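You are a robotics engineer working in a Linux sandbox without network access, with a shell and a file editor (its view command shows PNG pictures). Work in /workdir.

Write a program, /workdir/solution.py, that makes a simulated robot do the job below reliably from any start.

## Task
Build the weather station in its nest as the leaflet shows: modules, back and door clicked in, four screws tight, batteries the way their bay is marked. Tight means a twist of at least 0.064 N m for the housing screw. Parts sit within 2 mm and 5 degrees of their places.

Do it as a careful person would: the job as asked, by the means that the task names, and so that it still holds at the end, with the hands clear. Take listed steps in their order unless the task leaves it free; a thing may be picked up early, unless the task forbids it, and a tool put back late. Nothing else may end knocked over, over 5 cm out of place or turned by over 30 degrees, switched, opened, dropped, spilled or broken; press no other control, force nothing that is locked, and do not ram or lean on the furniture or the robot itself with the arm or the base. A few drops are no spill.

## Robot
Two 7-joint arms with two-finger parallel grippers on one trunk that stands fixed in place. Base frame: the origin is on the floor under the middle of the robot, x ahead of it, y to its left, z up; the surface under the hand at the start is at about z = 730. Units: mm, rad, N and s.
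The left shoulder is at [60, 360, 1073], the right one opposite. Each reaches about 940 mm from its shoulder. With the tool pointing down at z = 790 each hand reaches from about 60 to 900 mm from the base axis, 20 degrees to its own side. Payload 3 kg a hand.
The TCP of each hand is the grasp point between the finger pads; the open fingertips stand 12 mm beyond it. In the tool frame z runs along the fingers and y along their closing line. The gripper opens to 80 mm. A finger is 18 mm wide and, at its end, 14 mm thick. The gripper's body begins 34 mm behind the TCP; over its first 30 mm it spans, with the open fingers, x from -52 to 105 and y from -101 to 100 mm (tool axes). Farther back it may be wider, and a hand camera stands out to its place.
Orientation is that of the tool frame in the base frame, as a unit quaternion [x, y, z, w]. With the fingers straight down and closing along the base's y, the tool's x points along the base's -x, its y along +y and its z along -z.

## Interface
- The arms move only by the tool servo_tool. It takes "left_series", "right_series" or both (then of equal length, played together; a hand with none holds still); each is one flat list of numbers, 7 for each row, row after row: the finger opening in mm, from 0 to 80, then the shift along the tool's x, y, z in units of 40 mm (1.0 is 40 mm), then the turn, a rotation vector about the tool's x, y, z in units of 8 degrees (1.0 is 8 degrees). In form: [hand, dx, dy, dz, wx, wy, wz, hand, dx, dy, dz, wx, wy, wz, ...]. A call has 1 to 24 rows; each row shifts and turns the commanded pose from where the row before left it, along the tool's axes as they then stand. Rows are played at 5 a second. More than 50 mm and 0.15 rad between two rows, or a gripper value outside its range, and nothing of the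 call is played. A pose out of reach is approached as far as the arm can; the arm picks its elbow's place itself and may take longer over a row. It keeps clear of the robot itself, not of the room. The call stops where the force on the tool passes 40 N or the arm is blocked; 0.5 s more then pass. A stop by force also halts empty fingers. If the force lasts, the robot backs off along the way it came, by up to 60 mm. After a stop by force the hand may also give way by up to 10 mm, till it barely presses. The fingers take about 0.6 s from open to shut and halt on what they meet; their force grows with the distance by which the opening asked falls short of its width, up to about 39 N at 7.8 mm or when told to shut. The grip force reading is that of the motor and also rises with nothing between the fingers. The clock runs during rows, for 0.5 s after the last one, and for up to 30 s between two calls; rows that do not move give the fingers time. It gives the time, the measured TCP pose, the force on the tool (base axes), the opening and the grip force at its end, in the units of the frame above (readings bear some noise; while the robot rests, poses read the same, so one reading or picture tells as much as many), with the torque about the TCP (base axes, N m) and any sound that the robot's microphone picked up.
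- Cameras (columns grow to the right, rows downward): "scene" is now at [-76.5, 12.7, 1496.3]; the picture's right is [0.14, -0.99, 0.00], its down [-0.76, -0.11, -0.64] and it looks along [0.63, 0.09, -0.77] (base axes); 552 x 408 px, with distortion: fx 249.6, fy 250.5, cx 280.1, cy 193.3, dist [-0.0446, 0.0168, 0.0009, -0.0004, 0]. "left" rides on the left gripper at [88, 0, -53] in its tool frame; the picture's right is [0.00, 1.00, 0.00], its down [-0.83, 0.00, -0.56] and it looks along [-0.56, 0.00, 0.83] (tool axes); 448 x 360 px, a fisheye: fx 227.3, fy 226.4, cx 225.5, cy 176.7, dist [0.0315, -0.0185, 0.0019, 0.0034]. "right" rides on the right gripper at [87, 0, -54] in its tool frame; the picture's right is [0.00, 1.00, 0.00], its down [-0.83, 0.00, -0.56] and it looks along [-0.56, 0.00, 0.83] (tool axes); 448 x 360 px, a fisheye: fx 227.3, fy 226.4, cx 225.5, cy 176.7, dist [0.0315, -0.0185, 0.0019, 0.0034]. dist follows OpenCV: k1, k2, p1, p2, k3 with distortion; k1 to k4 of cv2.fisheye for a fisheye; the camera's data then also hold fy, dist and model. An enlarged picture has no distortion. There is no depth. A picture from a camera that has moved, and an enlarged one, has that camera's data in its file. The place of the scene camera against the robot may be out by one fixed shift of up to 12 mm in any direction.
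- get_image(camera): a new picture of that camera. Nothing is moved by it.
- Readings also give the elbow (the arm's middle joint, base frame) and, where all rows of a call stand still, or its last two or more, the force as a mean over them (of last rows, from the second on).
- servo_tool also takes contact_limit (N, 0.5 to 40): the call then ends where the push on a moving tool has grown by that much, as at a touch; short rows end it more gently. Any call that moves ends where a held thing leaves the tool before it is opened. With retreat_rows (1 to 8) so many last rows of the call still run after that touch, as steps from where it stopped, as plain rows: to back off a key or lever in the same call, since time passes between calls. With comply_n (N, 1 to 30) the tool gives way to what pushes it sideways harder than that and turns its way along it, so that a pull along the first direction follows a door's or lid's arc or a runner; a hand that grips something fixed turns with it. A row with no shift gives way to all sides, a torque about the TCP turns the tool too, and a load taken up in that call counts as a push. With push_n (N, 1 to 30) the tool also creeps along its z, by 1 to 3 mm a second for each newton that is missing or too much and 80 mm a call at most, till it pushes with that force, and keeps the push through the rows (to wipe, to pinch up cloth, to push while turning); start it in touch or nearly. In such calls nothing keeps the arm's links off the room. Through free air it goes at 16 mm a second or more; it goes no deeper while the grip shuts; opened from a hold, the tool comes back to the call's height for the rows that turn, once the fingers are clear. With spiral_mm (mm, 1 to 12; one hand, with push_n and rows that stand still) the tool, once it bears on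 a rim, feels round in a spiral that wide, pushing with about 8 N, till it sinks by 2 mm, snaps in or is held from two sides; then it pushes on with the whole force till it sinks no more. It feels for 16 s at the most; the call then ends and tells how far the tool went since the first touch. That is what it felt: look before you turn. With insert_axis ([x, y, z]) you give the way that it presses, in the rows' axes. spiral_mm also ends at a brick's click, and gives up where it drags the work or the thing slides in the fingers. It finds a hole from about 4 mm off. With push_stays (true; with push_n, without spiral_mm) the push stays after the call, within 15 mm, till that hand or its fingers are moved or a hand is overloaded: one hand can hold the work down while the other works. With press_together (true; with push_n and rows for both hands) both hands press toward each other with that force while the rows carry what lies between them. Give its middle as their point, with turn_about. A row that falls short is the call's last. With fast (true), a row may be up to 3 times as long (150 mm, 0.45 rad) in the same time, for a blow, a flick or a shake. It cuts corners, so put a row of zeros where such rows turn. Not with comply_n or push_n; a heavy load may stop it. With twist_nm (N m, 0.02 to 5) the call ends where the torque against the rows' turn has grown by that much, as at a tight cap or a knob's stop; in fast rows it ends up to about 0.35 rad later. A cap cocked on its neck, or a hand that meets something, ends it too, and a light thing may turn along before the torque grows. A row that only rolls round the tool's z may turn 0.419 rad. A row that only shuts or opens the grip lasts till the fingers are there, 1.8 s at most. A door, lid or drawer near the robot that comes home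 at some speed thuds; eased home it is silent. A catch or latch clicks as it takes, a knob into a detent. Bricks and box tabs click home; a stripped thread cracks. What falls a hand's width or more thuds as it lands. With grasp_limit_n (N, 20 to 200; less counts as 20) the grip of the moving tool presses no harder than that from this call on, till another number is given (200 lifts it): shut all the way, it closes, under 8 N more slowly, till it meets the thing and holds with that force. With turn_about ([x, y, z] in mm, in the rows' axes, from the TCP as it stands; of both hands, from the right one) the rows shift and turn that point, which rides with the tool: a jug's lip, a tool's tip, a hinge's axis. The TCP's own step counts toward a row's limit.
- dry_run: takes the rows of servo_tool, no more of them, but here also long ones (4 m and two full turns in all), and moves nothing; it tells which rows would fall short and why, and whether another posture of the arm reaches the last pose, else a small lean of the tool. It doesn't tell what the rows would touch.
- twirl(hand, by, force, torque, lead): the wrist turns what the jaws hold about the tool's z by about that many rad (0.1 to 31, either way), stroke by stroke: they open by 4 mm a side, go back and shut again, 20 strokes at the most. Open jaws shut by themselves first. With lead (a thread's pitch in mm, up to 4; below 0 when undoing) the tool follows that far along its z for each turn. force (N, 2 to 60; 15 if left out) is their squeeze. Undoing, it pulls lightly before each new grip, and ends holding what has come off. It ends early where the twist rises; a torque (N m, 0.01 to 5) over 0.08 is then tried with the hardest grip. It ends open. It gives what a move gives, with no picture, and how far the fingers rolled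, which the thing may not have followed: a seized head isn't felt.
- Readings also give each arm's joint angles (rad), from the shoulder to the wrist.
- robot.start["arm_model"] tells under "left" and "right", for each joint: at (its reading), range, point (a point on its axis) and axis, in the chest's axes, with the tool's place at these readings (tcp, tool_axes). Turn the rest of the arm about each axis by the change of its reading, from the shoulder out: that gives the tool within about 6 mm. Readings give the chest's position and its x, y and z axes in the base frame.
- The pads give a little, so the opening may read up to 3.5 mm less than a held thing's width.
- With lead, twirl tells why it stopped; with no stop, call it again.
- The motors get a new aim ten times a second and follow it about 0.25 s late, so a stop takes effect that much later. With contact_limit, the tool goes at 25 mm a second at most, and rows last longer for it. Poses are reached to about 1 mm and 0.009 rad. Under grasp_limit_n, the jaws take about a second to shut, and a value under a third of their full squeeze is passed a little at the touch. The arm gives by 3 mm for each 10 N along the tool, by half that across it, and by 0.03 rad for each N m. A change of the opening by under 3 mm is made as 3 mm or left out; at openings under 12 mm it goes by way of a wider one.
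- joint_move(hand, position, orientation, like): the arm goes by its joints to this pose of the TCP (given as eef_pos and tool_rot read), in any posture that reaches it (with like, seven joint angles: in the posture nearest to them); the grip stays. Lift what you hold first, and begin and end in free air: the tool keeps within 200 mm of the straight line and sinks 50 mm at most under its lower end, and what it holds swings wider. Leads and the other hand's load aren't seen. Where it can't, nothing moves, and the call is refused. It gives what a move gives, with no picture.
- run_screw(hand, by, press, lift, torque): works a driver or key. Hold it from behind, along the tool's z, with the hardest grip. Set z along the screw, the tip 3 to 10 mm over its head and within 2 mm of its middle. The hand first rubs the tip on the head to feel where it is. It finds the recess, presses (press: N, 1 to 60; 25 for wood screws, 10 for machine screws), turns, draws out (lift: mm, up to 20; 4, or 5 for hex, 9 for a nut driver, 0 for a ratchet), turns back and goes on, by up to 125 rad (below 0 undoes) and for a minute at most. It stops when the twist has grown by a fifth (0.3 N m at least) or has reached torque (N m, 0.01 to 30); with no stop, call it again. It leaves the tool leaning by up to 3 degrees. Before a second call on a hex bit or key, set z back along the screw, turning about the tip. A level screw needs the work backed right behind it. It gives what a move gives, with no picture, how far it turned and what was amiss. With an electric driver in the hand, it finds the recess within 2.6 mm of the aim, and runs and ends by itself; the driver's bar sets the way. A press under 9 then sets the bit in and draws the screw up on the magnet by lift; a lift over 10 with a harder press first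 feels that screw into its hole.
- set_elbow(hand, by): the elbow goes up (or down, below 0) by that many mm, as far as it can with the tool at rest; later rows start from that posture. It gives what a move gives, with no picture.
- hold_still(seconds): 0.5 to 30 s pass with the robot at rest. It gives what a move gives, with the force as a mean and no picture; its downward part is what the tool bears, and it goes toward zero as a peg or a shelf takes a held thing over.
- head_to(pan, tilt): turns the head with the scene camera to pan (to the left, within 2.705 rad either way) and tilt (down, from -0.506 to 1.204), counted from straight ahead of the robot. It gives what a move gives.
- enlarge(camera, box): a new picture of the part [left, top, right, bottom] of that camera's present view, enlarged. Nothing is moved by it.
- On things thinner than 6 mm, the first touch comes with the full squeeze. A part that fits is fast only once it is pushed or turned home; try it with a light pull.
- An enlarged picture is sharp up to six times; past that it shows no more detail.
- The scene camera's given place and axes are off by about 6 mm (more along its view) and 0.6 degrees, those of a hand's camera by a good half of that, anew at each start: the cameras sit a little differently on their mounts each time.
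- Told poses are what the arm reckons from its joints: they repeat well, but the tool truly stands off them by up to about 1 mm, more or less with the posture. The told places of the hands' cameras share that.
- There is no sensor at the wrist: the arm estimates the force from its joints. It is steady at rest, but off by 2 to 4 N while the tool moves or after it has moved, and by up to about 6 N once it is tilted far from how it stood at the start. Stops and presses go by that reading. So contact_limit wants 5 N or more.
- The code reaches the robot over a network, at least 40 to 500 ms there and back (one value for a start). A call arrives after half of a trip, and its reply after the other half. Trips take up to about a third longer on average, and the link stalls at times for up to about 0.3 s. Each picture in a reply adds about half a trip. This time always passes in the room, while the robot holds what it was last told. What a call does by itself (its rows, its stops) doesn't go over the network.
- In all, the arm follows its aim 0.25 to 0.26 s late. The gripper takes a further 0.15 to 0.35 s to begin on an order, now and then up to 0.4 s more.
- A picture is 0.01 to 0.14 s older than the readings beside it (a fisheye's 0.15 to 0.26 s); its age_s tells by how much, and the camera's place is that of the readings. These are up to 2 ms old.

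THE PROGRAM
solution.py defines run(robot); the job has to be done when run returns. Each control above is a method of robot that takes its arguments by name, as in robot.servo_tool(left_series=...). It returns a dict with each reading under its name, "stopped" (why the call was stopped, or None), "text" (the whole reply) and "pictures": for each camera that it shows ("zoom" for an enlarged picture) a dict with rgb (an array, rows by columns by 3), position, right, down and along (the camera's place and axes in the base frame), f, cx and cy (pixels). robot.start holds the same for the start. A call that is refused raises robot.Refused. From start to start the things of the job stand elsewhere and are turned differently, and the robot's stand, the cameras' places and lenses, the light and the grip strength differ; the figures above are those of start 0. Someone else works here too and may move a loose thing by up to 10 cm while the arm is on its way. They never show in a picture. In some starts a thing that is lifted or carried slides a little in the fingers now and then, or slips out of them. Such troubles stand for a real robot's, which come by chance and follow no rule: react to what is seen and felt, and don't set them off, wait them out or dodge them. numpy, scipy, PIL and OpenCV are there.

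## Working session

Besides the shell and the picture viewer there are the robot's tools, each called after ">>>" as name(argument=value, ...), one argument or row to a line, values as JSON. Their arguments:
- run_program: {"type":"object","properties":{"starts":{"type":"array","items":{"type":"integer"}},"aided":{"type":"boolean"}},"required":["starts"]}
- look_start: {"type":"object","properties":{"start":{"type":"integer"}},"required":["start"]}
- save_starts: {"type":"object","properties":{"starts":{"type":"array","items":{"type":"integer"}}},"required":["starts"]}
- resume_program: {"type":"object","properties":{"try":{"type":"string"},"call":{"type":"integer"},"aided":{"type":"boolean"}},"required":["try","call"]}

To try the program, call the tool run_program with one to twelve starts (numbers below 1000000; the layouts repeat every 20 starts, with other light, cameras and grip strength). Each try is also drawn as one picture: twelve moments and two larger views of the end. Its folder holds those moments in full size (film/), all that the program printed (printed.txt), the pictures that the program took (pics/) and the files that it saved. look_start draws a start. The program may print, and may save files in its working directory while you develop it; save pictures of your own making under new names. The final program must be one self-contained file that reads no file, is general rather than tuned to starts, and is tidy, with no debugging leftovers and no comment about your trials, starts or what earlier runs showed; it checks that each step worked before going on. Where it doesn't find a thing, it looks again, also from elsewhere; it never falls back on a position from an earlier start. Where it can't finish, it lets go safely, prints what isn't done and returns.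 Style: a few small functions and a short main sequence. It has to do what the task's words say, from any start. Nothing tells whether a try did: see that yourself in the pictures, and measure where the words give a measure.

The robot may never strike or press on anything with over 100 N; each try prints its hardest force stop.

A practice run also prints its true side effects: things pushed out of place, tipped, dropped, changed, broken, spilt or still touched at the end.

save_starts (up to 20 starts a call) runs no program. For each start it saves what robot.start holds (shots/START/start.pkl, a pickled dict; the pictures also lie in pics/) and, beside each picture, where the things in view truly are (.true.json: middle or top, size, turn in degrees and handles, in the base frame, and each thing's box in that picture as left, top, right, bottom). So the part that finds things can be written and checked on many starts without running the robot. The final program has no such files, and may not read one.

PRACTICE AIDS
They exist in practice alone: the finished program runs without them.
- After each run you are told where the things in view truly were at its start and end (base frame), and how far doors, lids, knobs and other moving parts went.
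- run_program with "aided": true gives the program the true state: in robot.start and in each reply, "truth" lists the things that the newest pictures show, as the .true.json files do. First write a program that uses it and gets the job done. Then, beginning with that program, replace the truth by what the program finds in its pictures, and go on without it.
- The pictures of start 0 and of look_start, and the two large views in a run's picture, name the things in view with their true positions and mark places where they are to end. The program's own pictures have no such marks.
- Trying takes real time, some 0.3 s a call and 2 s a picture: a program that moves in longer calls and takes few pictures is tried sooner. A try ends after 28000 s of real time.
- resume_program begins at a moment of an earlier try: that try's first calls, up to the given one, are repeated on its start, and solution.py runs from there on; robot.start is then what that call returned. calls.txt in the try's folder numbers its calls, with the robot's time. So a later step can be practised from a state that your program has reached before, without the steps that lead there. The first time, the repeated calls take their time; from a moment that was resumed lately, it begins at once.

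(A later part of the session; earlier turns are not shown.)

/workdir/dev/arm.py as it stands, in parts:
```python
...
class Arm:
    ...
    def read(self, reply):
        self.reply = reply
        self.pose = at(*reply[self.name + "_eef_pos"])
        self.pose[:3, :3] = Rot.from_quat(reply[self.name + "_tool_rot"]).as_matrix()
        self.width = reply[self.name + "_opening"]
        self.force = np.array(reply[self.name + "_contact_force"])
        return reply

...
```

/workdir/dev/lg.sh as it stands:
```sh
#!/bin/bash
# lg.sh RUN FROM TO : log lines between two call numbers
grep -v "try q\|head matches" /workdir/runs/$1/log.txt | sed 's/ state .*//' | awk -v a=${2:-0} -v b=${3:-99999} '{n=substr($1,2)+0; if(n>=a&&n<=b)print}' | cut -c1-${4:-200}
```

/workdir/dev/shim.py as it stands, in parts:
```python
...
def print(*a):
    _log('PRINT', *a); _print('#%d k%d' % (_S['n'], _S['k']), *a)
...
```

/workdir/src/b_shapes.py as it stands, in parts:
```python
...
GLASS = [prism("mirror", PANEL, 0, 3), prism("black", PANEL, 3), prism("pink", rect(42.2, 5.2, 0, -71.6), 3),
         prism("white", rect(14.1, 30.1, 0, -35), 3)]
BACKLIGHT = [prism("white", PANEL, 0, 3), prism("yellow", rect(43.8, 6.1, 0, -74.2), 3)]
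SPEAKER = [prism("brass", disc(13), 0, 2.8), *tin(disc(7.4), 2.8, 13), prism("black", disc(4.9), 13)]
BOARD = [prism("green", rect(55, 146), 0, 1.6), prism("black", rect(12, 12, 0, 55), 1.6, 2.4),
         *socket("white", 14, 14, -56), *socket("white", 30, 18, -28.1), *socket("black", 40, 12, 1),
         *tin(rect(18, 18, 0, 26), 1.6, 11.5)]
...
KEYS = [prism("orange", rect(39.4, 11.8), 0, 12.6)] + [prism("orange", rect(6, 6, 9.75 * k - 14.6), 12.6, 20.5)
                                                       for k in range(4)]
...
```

```bash
cd /workdir && cat dev/shim.py && cat dev/pics.py && cat dev/k.py
```

```text
# ================= development shim (not part of the final program) =================
import time as _time, pickle as _pickle, traceback as _tb
np.set_printoptions(precision=1, suppress=True, linewidth=200)
_S = dict(n=0, t=0.0, truth=[], log=None, cell=None, k=0, due={}, rng=None)
_NAMES = {id(v): k for k, v in globals().items() if k in
          'FRONT NEST GLASS BACKLIGHT SPEAKER BOARD PRESSURE RADIO KEYS BACK SCREW BATTERY DOOR DRIVER RACKED'.split()}
_TRUE = dict(FRONT='front housing', NEST='front housing', GLASS='display glass', BACKLIGHT='backlight panel', SPEAKER='speaker', BOARD='main board', PRESSURE='pressure module',
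             RADIO='radio module', KEYS='key block', BACK='back housing', SCREW='housing screw', BATTERY='copper battery', DOOR='battery door', DRIVER='screwdriver', RACKED='housing screw', SCREW_HEAD='housing screw')
def _log(*a):
    if _S['log'] is None: _S['log'] = open('log.txt', 'w')
    _S['log'].write('#%d %.0fs ' % (_S['n'], _S['t']) + ' '.join(str(x) for x in a) + '\n'); _S['log'].flush()
def _ps(T):
    l, y = lean_and_yaw(T); return '%s lean%s yaw%.1f' % (T[:3, 3], l[:2], y)
def _ts(T):
    l, y = lean_and_yaw(T @ DOWN); return '%s lean%s yaw%.0f' % (T[:3, 3], l[:2], y)
def _drop(s, k):
    h = 'left' if 'left_series' in k else 'right'; arm = _S['cell'].arms[h == 'right']
    if h not in _S['due']: return
    if not arm.load: del _S['due'][h]; return
    rows = np.reshape(k[h + '_series'], (-1, 7)).copy(); r = max(_S['due'][h], 0)
    if r >= len(rows) - 3 or len(k) > 1 or arm.jaws > 0 or arm.other.load or abs(rows[:, 1:]).sum() < .5:
        _S['due'][h] -= max(len(rows) - 3, 0); return
    del _S['due'][h]
    rows = rows[:r + 4]; rows[r:, 0] = min(arm.width + 7, 80)
    s.r.servo_tool(**{h + '_series': [float(v) for v in rows.ravel()]}); _S['n'] += 1
    rep = s.r.servo_tool(**{h + '_series': [0.] * 7})
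    _log('INJECTED DROP', arm.load.part.name, rep[h + '_eef_pos'])
    return dict(rep, stopped='injected drop')
def _schedule(r, arm, part, grip, pose):
    _S['rng'] = _S['rng'] or np.random.default_rng(int(abs(arm.camera.mount[0, 3]) * 1e4))
    g = _S['rng']
    if g.random() < DROP: _S['due'][arm.name] = int(g.uniform(0, 20) if g.random() < .6 else g.uniform(20, 60))
class _Robot:
    def __init__(s, r): s.r, s.Refused, s.start = r, r.Refused, r.start
    def __getattr__(s, name):
        def f(**k):
            _S['n'] += 1
            if _S['t'] > CAP: raise SystemError('dev cap')
            rep = _drop(s, k) if name == 'servo_tool' and _S['due'] else None
            rep = rep or getattr(s.r, name)(**k)
            _S['t'] = rep.get('time', _S['t'])
            if rep.get('truth') and rep.get('pictures'): _S['truth'] = rep['truth']
            extra = [l for l in rep['text'].split('\n') if not l.startswith(('left_', 'right_', 'time', 'chest', 'head'))]
            if name not in ('enlarge', 'get_image') and (name != 'servo_tool' or 'push_n' in k or 'twist_nm' in k or any('joints allow' not in l and 'stops so far' not in l for l in extra)):
                h = k.get('hand') or ('left' if 'left_series' in k else 'right')
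                _log('   ', name, h, k.get('push_n', ''), rep.get(h + '_eef_pos'), 'F', rep.get(h + '_contact_force'), 'T', rep.get(h + '_wrist_torque'), ' | '.join(l for l in extra if 'joints allow' not in l)[:300])
            return rep
        return f
def _rgb(view):
    L, a, b = np.moveaxis(np.nan_to_num(view.image, nan=-1), -1, 0); rg = L + b / 3
    return np.clip((np.exp(np.dstack([rg - b, rg - a / 2, rg + a / 2])) - .1) * 255, 0, 255).astype(np.uint8)
def _overlay(views, shape, pose, tag):
    ims = []
    for view in views:
        im = (255 * (_rgb(view) / 255.) ** .7).astype(np.uint8)
        for u in view.project(apply(pose, outline_points(view,shape,pose,4*view.grain_at(apply(pose,corners_of(shape))))[0])): cv2.circle(im, tuple(np.int32(u * 16)), 8, (0, 0, 255), -1, cv2.LINE_AA, 4)
        for u in find_edges(view, shape, pose, .8).found: cv2.circle(im, tuple(np.int32(u * 16)), 6, (0, 255, 0), -1, cv2.LINE_AA, 4)
        ims.append(cv2.resize(im, (int(im.shape[1] * 448 / im.shape[0]), 448)))
    cv2.imwrite('f%04d_%s.jpg' % (_S['n'], tag), np.hstack(ims), [cv2.IMWRITE_JPEG_QUALITY, 85])
def _truth(name, point):
    c = [t for t in _S['truth'] if _TRUE[name] in t['name'] and 'rest' not in t['name']]
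    if not c: return ''
    t = min(c, key=lambda t: norm(np.array(t['centre']) - point))
    return 'TRUE d=%s yaw%s tilt%s' % (point - t['centre'], t['yaw'], t['tilt'])
def _wrap(name, post, owner=None):
    old = getattr(owner, name) if owner else globals()[name]
    def new(*a, **k):
        r = old(*a, **k)
        try: post(r, *a, **k)
        except Exception: _log('shim error', _tb.format_exc()[-300:])
        return r
    if owner: setattr(owner, name, new)
    else: globals()[name] = new
import sys as _sys
def _keep(who, name, views, guess, r, more=None):
    with open('keep.pkl', 'ab') as f: _pickle.dump(dict(n=_S['n'], k=_S['k'], who=who, name=name, views=[dict(v.info, camera=v.camera) for v in views], guess=guess, result=r, more=more, truth=_S['truth']), f)
def _looked(v, cam, points, margin): v.info = dict(n=_S['n'], cam=cam.name, tool=cam.shift @ cam.carrier(), corr=cam.correction, shift=cam.shift, mount=cam.mount, w=_S['cell'].reply.get(cam.name + '_opening'))
_wrap('look', _looked, Camera)
_wrap('call', lambda r, cell, *a, **k: _S.update(cell=cell), Cell)
def _fit(r, views, shape, guess, freedom, *a, **k):
    who = _sys._getframe(2).f_code.co_name; name = _NAMES[id(shape)]
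    if who == 'sightings': return
    if who == 'best_fit': _log('      try q%.2f' % r[1], _ps(r[0])); return
    if who == 'identify': return
    who = who.replace('is_seated', 'check_seated')
    if isinstance(guess, list): guess = guess[0]
    m = middle_of(shape, r[0]); d = m - middle_of(shape, guess)
    if who == 'check_load':
        _log('  fit', who, name, 'q%.2f' % r[1], 'moved', d, rotvec(r[0] @ inv(guess)))
    else: _log('  fit', who, name, 'q%.2f' % r[1], 'moved', d, rotvec(r[0] @ inv(guess)), _ps(r[0]), _truth(name, m))
    _overlay(views, shape, r[0], who + '_' + name)
    _keep(who, name, views, guess, r, freedom)
_wrap('fit', _fit)
_wrap('best_fit', _fit)
def _ident(r, views, guess, eye):
    name = _NAMES[id(r.shape)]; _keep('identify', name, views, guess.pose, (r.pose, r.score), eye)
    _log('  identify', views[0].info['cam'], name, 's%.2f q%.2f' % (guess.score, r.score), _ps(r.pose), _truth(name, r.middle)); _overlay(views, r.shape, r.pose, 'identify_' + name)
_wrap('identify', _ident)
def _matches(r, cell, view, part, spot, reach, fallen):
    r = likeliest(r, 4); _keep('matches', _NAMES[id(part.shape)], [view], spot, [(m.score, m.pose) for m in r])
    s = ' '.join('%.2f%s' % (m.score, m.middle[:2].round()) for m in r)
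    if _sys._getframe(2).f_code.co_name == 'look_round': _log('  hand matches', s)
    elif r and r[0].score > .15: _log('     head matches', s)
_wrap('sightings', _matches)
def _cal(r, nest, st):
    _log('calibrate', r[0][:3, 3], rotvec(r[0]).round(2).tolist(), _ps(r[1]), _truth('NEST', apply(r[1], (0, 0, 16))))
_wrap('feel_level', lambda r, *a: _log('level', r))
_wrap('calibrate', _cal)
_wrap('lower', lambda r, arm, goal, start, up=UP: _log('  lower', arm.name, 'left %.1f' % r, 'err', (arm.pose - goal)[:3, 3], rotvec(arm.pose @ inv(goal)), _ts(arm.pose), 'F', arm.cell.reply[arm.name + '_contact_force']), Arm)
_wrap('travel', lambda r, arm, goal: abs(arm.cell.reply[arm.name + '_joint angles'][2]) > 1.5 and _log('  POSTURE', arm.name, _ts(arm.pose), arm.cell.reply[arm.name + '_joint angles'], arm.cell.reply[arm.name + '_elbow']), Arm)
_wrap('close_on', lambda r, arm, part, grip, pose: _log('  gripped', arm.name, part.name, grip.role, 'w', arm.width, 'slip', arm.load.slip[:3, 3], rotvec(arm.load.slip)), Arm)
_wrap('close_on', _schedule, Arm)
_wrap('check_load', lambda r, arm, *d: _log('    slip', arm.load.slip[:3, 3], rotvec(arm.load.slip), 'w', arm.width, _truth(_NAMES[id(arm.load.part.shape)], middle_of(arm.load.part.shape, arm.pose @ arm.load.pose))), Arm)
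_wrap('roll', lambda r, arm, a, s: a > 0 and abs(arm.reading('wrist_torque')[2]) > .45 and _log('      roll', round(a), 'yaw %.0f' % yaw_of(arm.pose), 'w', arm.width, arm.reading('wrist_torque'), arm.reading('joint angles')), Arm)
def _drove(r, arm, seat, aside, turned):
    tip = inv(arm.cell.station @ seat.base.pose @ seat.pose @ at(z=16)) @ arm.pose @ arm.load.pose
    yaw = arm.easy_yaw(arm.cell.station @ at(-85, seat.pose[1, 3])) + 30 + turned
    T = [t for t in _S['truth'] if 'housing screw' in t['name'] and 'rest' not in t['name']]
    g = (arm.cell.station @ seat.base.pose @ seat.pose)[:3, 3]
    _log('  DROVE', seat.pose[:2, 3], 'aside', aside, turned, 'tip in tool axes', tip[:3, 3] @ hand_at((0, 0, 0), yaw)[:3, :3], r, 'true', min(T, key=lambda t: norm(t['centre'] - g))['centre'] if T else '')
_wrap('drive', _drove)
_wrap('centre_station', lambda r, cell: _log('CENTRED', (cell.station - cell.nest)[:3, 3]))
_wrap('fasten', lambda r, cell, seat: r or _log('NOT FAST'))
_effort = effort
def effort(way, views, goals):
    way.cost = _effort(way, views, goals); way.views = views; return way.cost
_wrap('drag', lambda r, cell, seen: _log('  DRAGGED', seen.middle))
_take, _mount, _Cell, _run, _persist = take, mount, Cell, run, persist
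def take(way):
    _log(' TAKE', way.part.name, way.grip.role, way.arm.name, 'pitch', way.pitch, 'placer', way.placer and way.placer.name, 'twist %.0f stretch %.0f open %.0f' % (way.arm.twist(way.tool), way.arm.stretch(way.tool), way.grip.opening), 'cost %.1f crowd %.2f' % (way.cost, crowding(way, way.views)))
    return _take(way)
def mount(cell, seat):
    k = _S['k']
    if k < SKIP:
        cell.seated.append((seat.part, seat.base.pose @ seat.pose)); _S['k'] += 1; return
    if k >= STOP: raise Lost('dev stop')
    _log('MOUNT', k, seat.part.name, 'state', repr([T.round(6).tolist() for T in [cell.station] + [T for c in (cell.head, cell.arms[0].camera, cell.arms[1].camera) for T in (c.shift, c.correction, c.mount)]]))
    _mount(cell, seat); _S['k'] += 1
_print = print
def print(*a):
    _log('PRINT', *a); _print('#%d k%d' % (_S['n'], _S['k']), *a)
if STATE:
    def get_bearings(cell):
        cell.station, *R = map(np.array, STATE); cell.nest = cell.station
        for k, c in enumerate((cell.head, cell.arms[0].camera, cell.arms[1].camera)): c.shift, c.correction, c.mount = R[3 * k:3 * k + 3]
def run(robot):
    t = _time.time()
    try: _run(_Robot(robot))
    except SystemError: print('dev cap')
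    except Exception: print(_tb.format_exc()[-900:])
    print('real %.0f s, cpu %.0f s, sim %.0f s' % (_time.time() - t, _time.process_time(), _S['t']))
import sys,glob,os,cv2,numpy as np
run=sys.argv[1]; H=int(sys.argv[2]); cols=int(sys.argv[3])
calls=[int(l.split()[0]) for l in open(f'/workdir/runs/{run}/calls.txt') if 'enlarge' in l]
pics=sorted(glob.glob(f'/workdir/runs/{run}/pics/*_zoom.png'),key=lambda p:int(os.path.basename(p).split('_')[0]))
m=dict(zip(calls,pics)); ims=[]; ns=[]
for a in sys.argv[4:]:
    if '-' in a: lo,hi=map(int,a.split('-')); ns+=[c for c in m if lo<=c<=hi]
    else: ns.append(min(m,key=lambda c:abs(c-int(a))))
for n in ns:
    im=cv2.imread(m[n]); k=H/max(im.shape[:2]); im=cv2.resize(im,None,fx=k,fy=k,interpolation=cv2.INTER_AREA if k<1 else cv2.INTER_CUBIC)[:H,:H]
    im=np.pad(im,((0,H-im.shape[0]),(0,H-im.shape[1]),(0,0)))
    cv2.putText(im,str(n),(3,14),0,.5,(0,0,0),3); cv2.putText(im,str(n),(3,14),0,.5,(0,255,255),1); ims.append(im)
ims+=[ims[0]*0]*(-len(ims)%cols)
cv2.imwrite('/workdir/dev/m.png',np.vstack([np.hstack(ims[i:i+cols]) for i in range(0,len(ims),cols)]))
from scipy.optimize import least_squares
import sys,glob,pickle,json,os
for _f in sorted(glob.glob('/workdir/src/[a-h]_*.py')): exec(compile(open(_f).read(),_f,'exec'))
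np.set_printoptions(precision=2,suppress=True,linewidth=190)
def records(run):
    R=[]
    with open(f'/workdir/runs/{run}/keep.pkl','rb') as f:
        while True:
            try: R.append(pickle.load(f))
            except Exception: break
    calls=[int(l.split()[0]) for l in open(f'/workdir/runs/{run}/calls.txt') if 'enlarge' in l]
    pics=sorted(glob.glob(f'/workdir/runs/{run}/pics/*_zoom.png'),key=lambda p:int(os.path.basename(p).split('_')[0]))
    m=dict(zip(calls,pics))
    for r in R:
        r['run']=run
        for v in r['views']: v['file']=m.get(v['n'])
    return R
import functools
@functools.lru_cache(None)
def gain_of(run,cam):
    rgb=cv2.imread(sorted(glob.glob(f'{run}/pics/*_{cam}.png'),key=lambda p:int(os.path.basename(p).split('_')[0]))[-1])[...,::-1]
    return balance(rgb)
def load(v,hide=True,corr=None):
    j=json.load(open(v['file'][:-3]+'json')); rgb=cv2.imread(v['file'])[...,::-1]
    rgb=balanced(rgb,gain_of(v['file'].split('/pics/')[0],v['cam']))
    view=View(tones(rgb),v['camera'] if corr is None else camera_of(j)@corr,j['f'],(j['cx'],j['cy']))
    view.told=v.get('shift',np.eye(4))@camera_of(j); view.tool=v['tool']; view.info=v
    if hide and v['cam']!='scene':
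        c=view.camera; view.camera=view.told@(v['corr'] if corr is None else corr); view.hide(fingers(v['w']),v['tool']); view.camera=c
    return view
def rgb_of(view):
    L,a,b=np.moveaxis(np.nan_to_num(view.image,nan=-1),-1,0); rg=L+b/3
    return np.clip((np.exp(np.dstack([rg-b,rg-a/2,rg+a/2]))-.1)*255,0,255).astype(np.uint8)
def overlay(view,shape=None,pose=None,reach=.8,size=448,gamma=.7,text=''):
    im=(255*(rgb_of(view)/255.)**gamma).astype(np.uint8); k=size/im.shape[0]; im=cv2.resize(im,None,fx=k,fy=k,interpolation=cv2.INTER_CUBIC)
    if shape is not None:
        pts=outline_points(view,shape,pose,4*view.grain_at(apply(pose,corners_of(shape))))[0]
        for u in view.project(apply(pose,pts)): cv2.circle(im,tuple(np.int32(((u+.5)*k-.5)*16)),10,(0,0,255),-1,cv2.LINE_AA,4)
        if reach:
            for u in find_edges(view,shape,pose,reach).found: cv2.circle(im,tuple(np.int32(((u+.5)*k-.5)*16)),8,(0,255,0),-1,cv2.LINE_AA,4)
    cv2.putText(im,text,(3,14),0,.45,(0,0,0),3); cv2.putText(im,text,(3,14),0,.45,(255,255,255),1)
    return im
def sheet(ims,cols,out='/workdir/dev/m.png'):
    h=max(i.shape[0] for i in ims); w=max(i.shape[1] for i in ims)
    ims=[np.pad(i,((0,h-i.shape[0]),(0,w-i.shape[1]),(0,0))) for i in ims]
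    ims+= [ims[0]*0]*(-len(ims)%cols)
    cv2.imwrite(out,np.vstack([np.hstack(ims[i:i+cols]) for i in range(0,len(ims),cols)]))
def mk(e,D=np.eye(4),hide=True):
    p=e['pic']; v=View(tones(p['rgb']),camera_of(p)@D,p['f'],(p['cx'],p['cy']))
    if hide: v.hide(fingers(e['w']),e['pose'])
    return v
```

```bash
cd /workdir && python3 dev/pics.py 065_start526 420 3 1419-1426 && dev/lg.sh 065_start521 1600 1680 200
```

```text
#1602 2860s   fit locate BACK q0.84 moved [ 0.1 -0.5  0.3] [-0.1  0.1  0. ] [617.3  72.9 756.3] lean[-0.   0.2] yaw0.4 TRUE d=[ 0.3 -0.1  0.3] yaw-90.0 tilt0
#1602 2860s  TAKE battery fit left pitch 0 placer left twist 142 stretch 708 open 24 cost 1.1 crowd 0.00
#1607 2870s   fit take BATTERY q0.85 moved [ 0.5  0.1 -0.3] [-0.4 -0.7 -0.1] [725.3 -61.8 744.7] lean[-80.9  38.2] yaw154.6 TRUE d=[ 0.5  0.6 -0.3] yaw65.0 tilt0
#1619 2886s   lower left left -0.0 err [-0.3  0.  -0. ] [ 0.3 -0.2 -0.1] [725.  -61.7 754.9] lean[ 0.3 -0.2] yaw65 F [0.5, 0.1, 0.5]
#1620 2888s   gripped left battery fit w 12.9 slip [-0.1  0.   0.2] [ 0.  -0.1  0. ]
#1622 2889s   fit check_load BATTERY q0.85 moved [-0.3 -0.2 -0.1] [-0.   0.5 -0. ]
#1622 2889s     slip [-0.4 -0.2  0.1] [-0.   0.3 -0. ] w 12.9 TRUE d=[ 0.8  0.6 -0.1] yaw65.0 tilt0
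#1624 2895s   fit check_load BATTERY q0.70 moved [-0.1 -0.2 -0.2] [-0.   0.7  0.3]
#1624 2895s     slip [-0.2 -0.2 -0.1] [-0.   0.6  0.3] w 12.9 TRUE d=[ 0.3 -0.2  0.1] yaw-75.0 tilt7
#1631 2905s   lower left left -0.4 err [ 0.3 -0.3 -0.4] [-0.  -0.3 -0. ] [626.5 140.5 794.2] lean[ 6.4 -0. ] yaw-89 F [0.3, 0.5, 0.8]
#1632 2906s INJECTED hang
#1644 2922s   lower left left 2.0 err [0.2 2.1 0.5] [ 0.  -0.2 -0.1] [625.9 172.6 799.2] lean[ 0.  -0.2] yaw-90 F [1.7, 1.0, 0.4]
#1644 2922s   brushed
#1650 2932s   lower left left 10.5 err [-0.  -0.7 10.7] [-0.2 -0.2  0.1] [624.  138.8 800.5] lean[-0.2 -0. ] yaw0 F [0.7, -0.3, 4.7]
#1651 2934s     servo_tool left 8 [624.5, 138.9, 800.0] F [-0.8, -0.1, 8.2] T [-0.14, -0.2, 0.12] 
#1652 2936s     servo_tool left 14 [625.1, 138.6, 800.0] F [-2.1, 0.8, 14.1] T [-0.04, -0.2, 0.1] 
#1653 2938s     servo_tool left 20 [624.9, 138.6, 799.9] F [-0.2, 0.0, 21.1] T [0.02, -0.23, 0.07] 
#1654 2940s     servo_tool left 25 [624.7, 138.7, 799.8] F [1.1, 0.2, 24.4] T [0.07, -0.25, 0.06] 
#1655 2942s     servo_tool left 30 [624.8, 138.7, 799.7] F [-1.4, 1.4, 30.6] T [0.16, -0.21, 0.07] 
#1656 2944s     servo_tool left 30 [624.6, 138.7, 799.7] F [1.1, 1.1, 29.9] T [0.15, -0.26, 0.07] 
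#1658 2948s NOT FAST
#1658 2948s PRINT Trying again: the battery is not fast in its seat.
#1663 2954s MOUNT 13 battery
#1665 2956s   hand matches 0.23[637. 136.] 0.22[624. 144.] 0.15[641. 112.] 0.14[627. 119.]
#1669 2963s   identify left BATTERY s1.00 q0.83 [624.8 143.  777.7] lean[107.3   3.1] yaw-0.5 TRUE d=[-0.2 -0.3 -0.4] yaw-88.0 tilt18
#1669 2963s   identify left BATTERY s0.23 q0.42 [643.4 129.5 725.7] lean[84.6 -4.3] yaw-2.0 TRUE d=[ 18.4 -13.8 -52.3] yaw-88.0 tilt18
#1669 2963s   identify left BATTERY s0.22 q0.82 [624.8 143.  777.7] lean[107.3   3.1] yaw2.6 TRUE d=[-0.2 -0.3 -0.4] yaw-88.0 tilt18
#1671 2971s  TAKE battery shift left pitch 0 placer None twist 22 stretch 525 open 24 cost 16.3 crowd 0.90
#1676 2980s   fit take BATTERY q0.66 moved [ 0.3 -0.4 -0.3] [-0.5 -0.1 -0.1] [625.1 142.7 777.4] lean[106.8   3. ] yaw-0.4 TRUE d=[ 0.1 -0.6 -0.7] yaw-88.0 tilt18
```

View /workdir/dev/m.png

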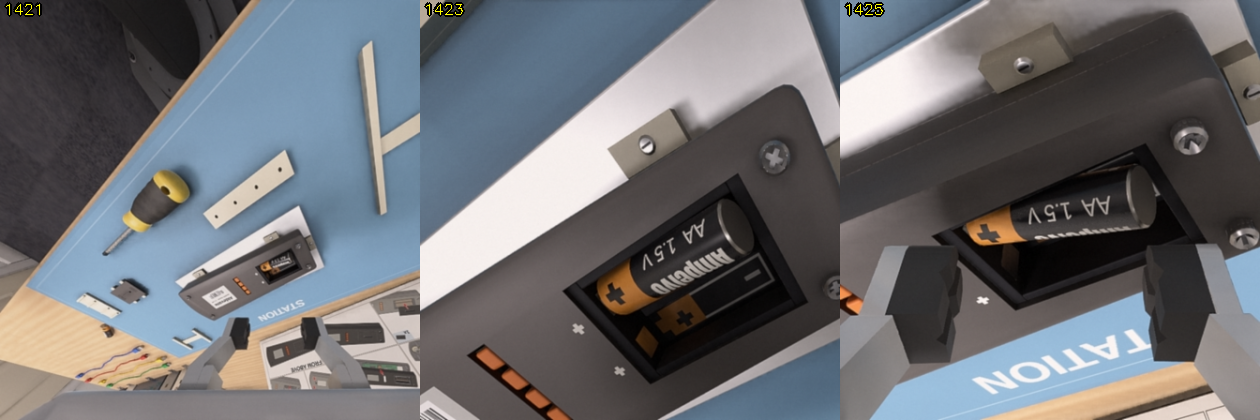

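```bash
cd /workdir && grep -h -A1 "brushed" runs/065_*/log.txt | grep "lower" | awk '{print $4,$6}' | tr '\n' ';'; echo; dev/lg.sh 065_start512 1487 1800 190 | grep -v "POSTURE" | head -60
```

```text
right 1.8;right 5.3;right 5.2;right 5.3;right 5.1;left 5.3;left 10.5;right 11.2;right 11.2;left 11.3;left 11.9;left 11.4;left 11.7;left 11.7;left 11.8;
#1498 2325s   fit locate BACK q0.84 moved [ 0.4 -0.2  0.2] [ 0.  -0.   0.1] [518.5  23.  756.4] lean[-0.2 -0. ] yaw-0.4 TRUE d=[0.5 1.1 0.4] yaw-90.0 tilt0
#1509 2338s   lower left left -0.2 err [-0.3 -0.4 -0.2] [-0.2  0.1  0.1] [518.3  32.6 778.1] lean[-0.4  0.1] yaw-90 F [-0.4, 0.6, 0.1]
#1521 2352s   fit locate BACK q0.83 moved [-0.7  1.5 -0. ] [ 0.1  0.  -0. ] [517.8  24.5 756.4] lean[-0.1  0. ] yaw-0.4 TRUE d=[0.8 0.5 0.4] yaw-90.0 tilt0
#1532 2365s   lower left left 0.4 err [-0.2  0.1  0.4] [ 0.1 -0.  -0.1] [517.6  34.6 778.7] lean[-0.  0.] yaw-90 F [-1.2, 0.6, 1.2]
#1544 2379s   fit locate BACK q0.81 moved [-0.2 -0.  -0.2] [ 0.   0.  -0.1] [517.5  24.5 756.2] lean[-0.1  0.1] yaw-0.5 TRUE d=[0.5 0.5 0.2] yaw-90.0 tilt0
#1555 2392s   lower left left -0.8 err [ 0.1 -0.2 -0.8] [-0.4 -0.1  0.2] [517.7  34.3 777.4] lean[-0.5  0. ] yaw-90 F [-1.0, 0.0, 2.4]
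#1558 2396s PRINT Trying again: the station is not in the middle of its nest.
#1569 2414s   fit locate BACK q0.79 moved [-0.3  0.3  0.1] [-0.1 -0.1 -0.1] [517.2  24.7 756.3] lean[-0.1  0. ] yaw-0.6 TRUE d=[0.2 0.8 0.3] yaw-91.0 tilt0
#1580 2427s   lower left left -0.1 err [ 0.1  0.2 -0.1] [-0.1 -0.1 -0.2] [517.4  35.  778.2] lean[-0.2 -0.1] yaw-91 F [-1.7, -1.7, -0.6]
#1592 2441s   fit locate BACK q0.84 moved [ 0.5 -0.1 -0.1] [0.1 0.  0.3] [517.7  24.6 756.2] lean[-0.1  0. ] yaw-0.3 TRUE d=[0.7 0.7 0.2] yaw-90.0 tilt0
#1603 2455s   lower left left 0.2 err [ 0.4 -0.2  0.2] [-0.1 -0.  -0.2] [518.1  34.4 778.3] lean[-0.2  0. ] yaw-90 F [-1.8, -0.5, -1.0]
#1615 2468s   fit locate BACK q0.80 moved [-0.2  0.1  0.2] [-0.1  0.   0. ] [517.5  24.6 756.4] lean[-0.2  0. ] yaw-0.3 TRUE d=[0.5 0.7 0.4] yaw-90.0 tilt0
#1626 2482s   lower left left 0.7 err [ 0.2 -0.1  0.7] [-0.2  0.2 -0.4] [517.8  34.6 779. ] lean[-0.4  0.2] yaw-91 F [-2.0, -2.1, 1.5]
#1629 2486s PRINT Trying again: the station is not in the middle of its nest.
#1640 2504s   fit locate BACK q0.82 moved [ 0.  -0.1 -0.2] [ 0.1  0.  -0. ] [517.5  24.5 756.3] lean[-0.1  0.1] yaw-0.3 TRUE d=[0.5 0.6 0.3] yaw-90.0 tilt0
#1651 2517s   lower left left 0.3 err [-0.6 -0.3  0.3] [-0.1 -0.1  0.3] [517.   34.3 778.5] lean[-0.2  0. ] yaw-90 F [-1.0, -0.1, 0.0]
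#1663 2533s   fit locate BACK q0.86 moved [-0.6  0.3 -0.2] [ 0.   0.  -0.4] [516.9  24.8 756.1] lean[-0.1  0.1] yaw-0.7 TRUE d=[-0.1  0.8  0.1] yaw-91.0 tilt0
#1674 2546s   lower left left 0.0 err [-0.7 -0.1  0. ] [-0.1  0.1  0.1] [516.4  34.7 778.1] lean[-0.2  0.2] yaw-91 F [-1.1, 0.2, 0.0]
#1686 2559s   fit locate BACK q0.83 moved [0.3 0.2 0. ] [0.1 0.  0.4] [517.2  25.  756.1] lean[0.  0.1] yaw-0.3 TRUE d=[0.2 1.  0.1] yaw-90.0 tilt0
#1697 2573s   lower left left -0.5 err [-0.4 -0.1 -0.5] [-0.2  0.2  0.3] [516.9  34.9 777.6] lean[-0.2  0.3] yaw-90 F [-1.8, -0.8, 1.6]
#1700 2576s PRINT Trying again: the station is not in the middle of its nest.
#1711 2594s   fit locate BACK q0.80 moved [-0.2 -0.8 -0.1] [-0.1  0.1 -0.2] [516.9  24.2 756. ] lean[-0.1  0.1] yaw-0.5 TRUE d=[-0.   0.3  0. ] yaw-90.0 tilt0
#1722 2607s   lower left left -0.1 err [-0.3  0.2 -0.1] [-0.   0.1 -0.2] [516.8  34.4 777.9] lean[-0.1  0.2] yaw-91 F [-0.8, -1.8, 0.6]
#1734 2622s   fit locate BACK q0.81 moved [0.2 0.7 0.1] [-0.  0.  0.] [517.1  24.9 756.1] lean[-0.1  0.1] yaw-0.5 TRUE d=[0.1 1.  0.1] yaw-90.0 tilt0
#1745 2635s   lower left left -0.1 err [ 0.2  0.1 -0.1] [-0.1  0.  -0. ] [517.4  35.1 778. ] lean[-0.2  0.2] yaw-90 F [-0.1, -0.5, 0.4]
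#1757 2649s   fit locate BACK q0.81 moved [-0.1 -0.   0.1] [-0. -0.  0.] [517.1  24.9 756.3] lean[-0.1  0.1] yaw-0.4 TRUE d=[0.1 1.  0.3] yaw-90.0 tilt0
#1768 2662s   lower left left -0.0 err [ 0.2 -0.3 -0. ] [-0. -0.  0.] [517.4  34.6 778.2] lean[-0.1  0.1] yaw-90 F [0.0, 0.9, 1.8]
#1771 2666s PRINT Trying again: the station is not in the middle of its nest.
#1782 2684s   fit locate BACK q0.80 moved [-0.2 -0.2 -0.3] [0.1 0.  0.1] [516.9  24.8 755.9] lean[0.  0.2] yaw-0.4 TRUE d=[-0.1  0.8 -0.1] yaw-90.0 tilt0
#1793 2697s   lower left left 0.2 err [-0.2 -0.5  0.2] [0.1 0.2 0.2] [516.8  34.3 778.1] lean[0.1 0.4] yaw-90 F [-2.0, -1.1, 2.5]
```

```bash
cd /workdir && dev/lg.sh 065_start518 100 260 200; grep -c INJECTED runs/065_*/log.txt
```

```text
#103 125s   identify left GLASS s0.39 q0.97 [566.2 399.2 745.7] lean[-0.1  0.3] yaw-0.1 TRUE d=[ 0.2 -0.8  0.2] yaw-90.0 tilt0
#111 135s   fit locate FRONT q0.80 moved [0.  0.1 0. ] [-0.1 -0.   0. ] [667.8 124.2 745. ] lean[-0.1  0.1] yaw-0.0 TRUE d=[-0.2 -0.8  1.5] yaw-90.0 tilt0
#111 135s  TAKE display glass fit left pitch 0 placer left twist 49 stretch 433 open 53 cost 0.6 crowd 0.00
#120 144s   fit take GLASS q0.87 moved [ 0.1 -0.1  0.4] [-0.1 -0.9  0. ] [566.2 399.  746.1] lean[-0.3 -0.5] yaw-0.1 TRUE d=[ 0.2 -1.   0.6] yaw-90.0 tilt0
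#132 157s   lower left left 0.1 err [-0.  -0.4  0.1] [ 0.   0.3 -0. ] [566.2 393.9 758.7] lean[0.  0.3] yaw-90 F [0.8, -1.9, 0.0]
#133 159s   gripped left display glass fit w 42.2 slip [0.4 0.  0.2] [-0. -0.  0.]
#135 160s   fit check_load GLASS q0.89 moved [0.  0.1 0.5] [-0.   0.2 -0.2]
#135 160s     slip [0.4 0.1 0.6] [-0.   0.2 -0.2] w 42.2 TRUE d=[ 0.3 -1.8 -0.2] yaw-90.0 tilt0
#137 163s   fit check_load GLASS q0.68 moved [-0.1  0.1  0.8] [-0.  -1.4 -0.3]
#137 163s     slip [0.3 0.2 0.8] [-0.  -1.4 -0.3] w 41.9 TRUE d=[-0.8  1.6  0.6] yaw-75.0 tilt1
#145 171s   lower left left 1.1 err [-0.1 -0.7  1.1] [ 0.1 -0.  -0. ] [667.6 133.2 771.5] lean[1.4 0.1] yaw-90 F [-0.4, 0.8, 3.8]
#156 182s   fit check_seated GLASS q0.73 moved [-0.2 -2.4  5.1] [-3.  -0.1  0.3] [667.6 136.7 753.6] lean[-3.  0.] yaw0.3 TRUE d=[-0.4 -0.2  0.1] yaw-90.0 tilt3
#156 182s NOT FAST
#156 182s PRINT Trying again: the display glass is not fast in its seat.
#156 182s MOUNT 0 display glass
#158 186s   hand matches 0.13[646.  30.] 0.12[638.  52.] 0.12[642.  41.] 0.11[625. 161.]
#166 201s   identify left GLASS s1.00 q0.82 [667.7 136.5 752.6] lean[-3.6 -0.8] yaw0.1 TRUE d=[-0.3 -0.4 -0.9] yaw-90.0 tilt3
#168 206s  TAKE display glass fit left pitch 0 placer left twist 24 stretch 570 open 53 cost 12.1 crowd 0.70
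#177 217s   fit take GLASS q0.61 moved [-0.3  0.   1. ] [0.6 0.7 0.2] [667.4 136.6 753.6] lean[-3.  -0.1] yaw0.3 TRUE d=[-0.6 -0.3  0.1] yaw-90.0 tilt3
#190 230s   lower left left 4.6 err [ 0.7 -0.2  4.9] [-0.1  0.1 -0.1] [668.1 131.7 771.3] lean[-0.1  0.1] yaw-90 F [0.7, -0.5, 6.2]
#190 230s PRINT Trying again: the fingers have no room at the display glass.
#191 231s MOUNT 0 display glass
#193 235s   hand matches 0.14[642.  38.] 0.13[649.  24.] 0.12[638.  53.] 0.12[660. 213.]
#201 251s   identify left GLASS s0.14 q0.16 [644.7  42.4 765.4] lean[-5.6 16.1] yaw-88.8 TRUE d=[-21.9 -95.5  11.8] yaw-89.0 tilt3
#209 262s   identify left GLASS s0.13 q0.07 [648.2  20.4 738.1] lean[8.  1.5] yaw-88.9 TRUE d=[ -18.7 -117.8  -15.4] yaw-89.0 tilt3
#217 274s   identify left GLASS s0.12 q0.17 [641.9  43.4 766.4] lean[-4.1 15.2] yaw-90.5 TRUE d=[-24.7 -94.5  12.9] yaw-89.0 tilt3
#230 289s   hand matches 0.13[744. 355.] 0.10[741. 512.] 0.09[704. 323.] 0.08[606. 352.]
#238 299s   identify left GLASS s0.13 q0.16 [751.6 356.2 734.6] lean[ 0.9 -2.9] yaw-0.4 TRUE d=[ 84.5 218.2 -18.9] yaw-89.0 tilt3
#246 312s   identify left GLASS s0.10 q0.10 [736.8 503.3 735.1] lean[7.2 4.1] yaw-174.4 TRUE d=[ 69.9 365.1 -18.4] yaw-89.0 tilt3
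#254 324s   identify left GLASS s0.09 q0.05 [701.1 320.2 742.8] lean[-28.4   3.9] yaw-110.2 TRUE d=[ 34.2 182.9 -10.8] yaw-89.0 tilt3
#256 331s   hand matches 0.09[730. 505.] 0.08[693. 334.] 0.08[606. 352.] 0.07[650. 428.]
runs/065_start512/log.txt:2
runs/065_start513/log.txt:1
runs/065_start514/log.txt:1
runs/065_start515/log.txt:1
runs/065_start516/log.txt:3
runs/065_start517/log.txt:1
runs/065_start518/log.txt:0
runs/065_start519/log.txt:2
runs/065_start521/log.txt:1
runs/065_start524/log.txt:4
runs/065_start526/log.txt:4
runs/065_start530/log.txt:1
```

```bash
cd /workdir && for r in 512 515 516 519 524; do echo == $r; grep -h "calibrate\|CENTRED" runs/065_start$r/log.txt | cut -c1-200; grep "locate BACK" runs/065_start$r/log.txt | tail -2 | cut -c1-200; done; ls runs/065_start512 | head -20; cat runs/065_start512/printed.txt | tail -20
```

```text
== 512
#34 44s calibrate [ 1.5  1.  -1.7] [0.5, 0.03, -0.21] [518.1  25.8 745. ] lean[ 0.1 -0.1] yaw-0.1 TRUE d=[ 0.1  0.7 -0. ] yaw-90.0 tilt0
#72 101s calibrate [-1.  -0.7  6.4] [-0.01, 0.04, -0.25] [517.5  24.6 745. ] lean[-0. -0.] yaw-0.1 TRUE d=[-0.5 -0.4 -0. ] yaw-90.0 tilt0
#1854 2775s CENTRED [-0.3 -0.7  0.6]
#1828 2738s   fit locate BACK q0.83 moved [-0.2  0.1  0. ] [ 0.1 -0.   0.1] [516.6  24.9 755.9] lean[0.  0.2] yaw-0.4 TRUE d=[-0.3  0.9 -0.1] yaw-90.0 tilt0
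#1854 2775s   fit locate BACK q0.83 moved [1.2 0.2 0.7] [-0.2 -0.1  0. ] [517.9  25.1 756.6] lean[-0.2  0.1] yaw-0.3 TRUE d=[0.9 1.1 0.6] yaw-90.0 tilt0
== 515
#34 52s calibrate [ 1.1 -0.1 -1.9] [0.14, -0.12, -0.02] [668.6  25.  745. ] lean[-0.1 -0.1] yaw0.0 TRUE d=[ 0.5  0.  -0. ] yaw-90.0 tilt0
#72 119s calibrate [-0.6  0.8  2.5] [0.31, 0.09, 0.16] [668.5  24.6 745. ] lean[-0.1 -0.1] yaw-0.0 TRUE d=[ 0.5 -0.4  0. ] yaw-90.0 tilt0
#1476 2683s CENTRED [-0.2 -0.9  0.1]
#1453 2650s   fit locate BACK q0.78 moved [ 0.9 -0.2  0.3] [-0.1  0.  -0.1] [669.6  23.2 756.3] lean[-0.2  0. ] yaw0.1 TRUE d=[0.6 0.3 0.3] yaw-90.0 tilt0
#1476 2683s   fit locate BACK q0.81 moved [-1.2  0.9 -0.2] [ 0.   0.1 -0.3] [668.4  24.1 756.1] lean[-0.2  0.1] yaw-0.2 TRUE d=[0.4 0.2 0.1] yaw-90.0 tilt0
== 516
#34 45s calibrate [ 0.4 -3.   0.1] [0.15, 0.21, -0.3] [568.3 -24.8 745. ] lean[-0.  -0.1] yaw0.0 TRUE d=[ 0.3  0.2 -0. ] yaw-90.0 tilt0
#72 105s calibrate [ 1.2 -1.9  4.1] [0.06, -0.03, -0.02] [567.9 -24.4 745. ] lean[ 0.  -0.1] yaw0.0 TRUE d=[-0.1  0.6 -0. ] yaw-90.0 tilt0
#1506 2412s CENTRED [-0.5  0.8 -0. ]
#1451 2334s   fit locate BACK q0.96 moved [-0.2 -1.2 -0.1] [-0.  -0.  -0.2] [567.7 -24.  755.7] lean[ 0.1 -0.1] yaw-0.1 TRUE d=[ 0.6  0.1 -0.3] yaw-90.0 tilt0
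#1506 2412s   fit locate BACK q0.80 moved [ 0.1 -0.1  0.3] [-0.1 -0.   0.1] [567.8 -24.1 756. ] lean[-0.1 -0.1] yaw-0.0 TRUE d=[ 0.8 -0.  -0. ] yaw-90.0 tilt0
== 519
#34 40s calibrate [ 0.1 -0.2 -3.7] [-0.21, -0.11, 0.14] [617.9 -24.8 745. ] lean[-0.  0.] yaw-0.0 TRUE d=[-0.1  0.3 -0. ] yaw-90.0 tilt0
#72 94s calibrate [ 1.5 -0.8  4.7] [0.16, 0.3, -0.36] [617.5 -24.5 745. ] lean[ 0. -0.] yaw0.0 TRUE d=[-0.5  0.5 -0. ] yaw-90.0 tilt0
#1493 2174s CENTRED [-0.4 -0.7  0.4]
#1438 2106s   fit locate BACK q0.89 moved [-0.3 -0.3  0.1] [-0.2  0.1  0.1] [617.6 -24.7 756.1] lean[-0.1  0. ] yaw-0.0 TRUE d=[-0.4  0.4  0.1] yaw-90.0 tilt0
#1493 2174s   fit locate BACK q0.74 moved [-0.1 -0.8  0.3] [-0.1 -0.   0.1] [617.5 -25.5 756.4] lean[-0.2  0. ] yaw0.1 TRUE d=[-0.5  0.6  0.4] yaw-90.0 tilt0
== 524
#34 40s calibrate [ 0.4  3.5 -2.2] [0.01, -0.38, 0.35] [667.8 -24.6 745. ] lean[-0.   0.1] yaw0.0 TRUE d=[-0.2  0.4 -0. ] yaw-90.0 tilt0
#72 94s calibrate [-1.3 -1.7  2.9] [-0.11, 0.32, 0.43] [667.  -24.1 745. ] lean[0.  0.2] yaw0.0 TRUE d=[-0.9  0.9  0. ] yaw-90.0 tilt0
#1842 2679s CENTRED [-0.4 -0.  -0.2]
#1819 2655s   fit locate BACK q0.86 moved [-0.2 -0.5  0. ] [-0.2  0.1 -0. ] [666.8 -24.7 755.8] lean[-0.   0.3] yaw0.2 TRUE d=[-0.1 -0.6 -0.2] yaw-90.0 tilt0
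#1842 2679s   fit locate BACK q0.80 moved [ 0.6  0.1 -0.1] [ 0.   0.  -0.4] [667.5 -24.6 755.8] lean[0.  0.3] yaw-0.2 TRUE d=[-0.5 -0.6 -0.2] yaw-90.0 tilt0
calls.txt
f0034_get_bearings_FRONT.jpg
f0072_get_bearings_FRONT.jpg
f0103_identify_GLASS.jpg
f0111_locate_FRONT.jpg
f0120_take_GLASS.jpg
f0135_check_load_GLASS.jpg
f0137_check_load_GLASS.jpg
f0155_check_seated_GLASS.jpg
f0176_identify_BACKLIGHT.jpg
f0184_locate_FRONT.jpg
f0193_take_BACKLIGHT.jpg
f0208_check_load_BACKLIGHT.jpg
f0210_check_load_BACKLIGHT.jpg
f0228_check_seated_BACKLIGHT.jpg
f0246_identify_SPEAKER.jpg
f0250_locate_FRONT.jpg
f0255_take_SPEAKER.jpg
f0270_check_load_SPEAKER.jpg
f0272_check_load_SPEAKER.jpg
#414 k4 Trying again: injected.
#961 k10 Trying again: injected.
#1558 k15 Trying again: the station is not in the middle of its nest.
#1629 k15 Trying again: the station is not in the middle of its nest.
#1700 k15 Trying again: the station is not in the middle of its nest.
#1771 k15 Trying again: the station is not in the middle of its nest.
#1842 k15 Trying again: the station is not in the middle of its nest.
#1854 k15 The weather station is built.
#1855 k15 real 2925 s, cpu 126 s, sim 2779 s
```

```bash
cd /workdir && cat > dev/gl.py <<'E'
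import glob,re,numpy as np,pickle
np.set_printoptions(precision=2,suppress=True,linewidth=190)
rows={}
for f in sorted(glob.glob('/workdir/runs/0[5-6]*/log.txt')):
    T=open(f).read()
    for m in re.finditer(r'fit check_seated (GLASS|BACKLIGHT|SPEAKER|BOARD|KEYS) q([\d.]+) moved \[([^\]]*)\] \[([^\]]*)\].*TRUE d=\[([^\]]*)\]',T):
        rows.setdefault(m[1],[]).append([float(x) for x in m[3].split()]+[float(x) for x in m[5].split()])
for k,v in rows.items():
    v=np.array(v); ok=v[:,2]<1.8
    print(k,len(v),ok.sum(),'moved mean',v[ok,:3].mean(0),'sd',v[ok,:3].std(0),'true-goal mean',(v[ok,:3]-v[ok,3:]).mean(0),'sd',(v[ok,:3]-v[ok,3:]).std(0))
    print(np.percentile(v[ok,1],[0,5,25,50,75,95,100]))
E
python3 dev/gl.py
```

```text
GLASS 60 59 moved mean [ 0.12 -0.11  0.57] sd [0.51 0.34 0.22] true-goal mean [ 0.14 -0.06 -0.05] sd [0.63 0.58 0.16]
[-0.6  -0.5  -0.4  -0.2   0.05  0.6   0.6 ]
BACKLIGHT 59 53 moved mean [-0.   -0.07  0.91] sd [0.38 0.29 0.36] true-goal mean [-0.01  0.08 -0.04] sd [0.66 0.46 0.14]
[-0.7 -0.6 -0.2 -0.1  0.   0.5  0.6]
SPEAKER 52 52 moved mean [ 0.03 -0.51  0.42] sd [0.49 0.63 0.26] true-goal mean [-0.03 -0.47  0.51] sd [0.69 0.75 0.18]
[-2.   -1.74 -1.1  -0.3   0.    0.2   0.2 ]
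BOARD 52 52 moved mean [ 0.03 -0.04  0.35] sd [0.48 0.61 0.22] true-goal mean [ 0.09 -0.08  0.03] sd [0.72 0.76 0.14]
[-1.2  -0.89 -0.53 -0.15  0.43  1.03  1.4 ]
KEYS 57 48 moved mean [ 0.03 -0.25  1.29] sd [0.45 0.47 0.37] true-goal mean [ 0.18 -0.09  0.59] sd [0.68 0.73 0.25]
[-1.1  -0.86 -0.6  -0.3   0.03  0.63  1.1 ]
```

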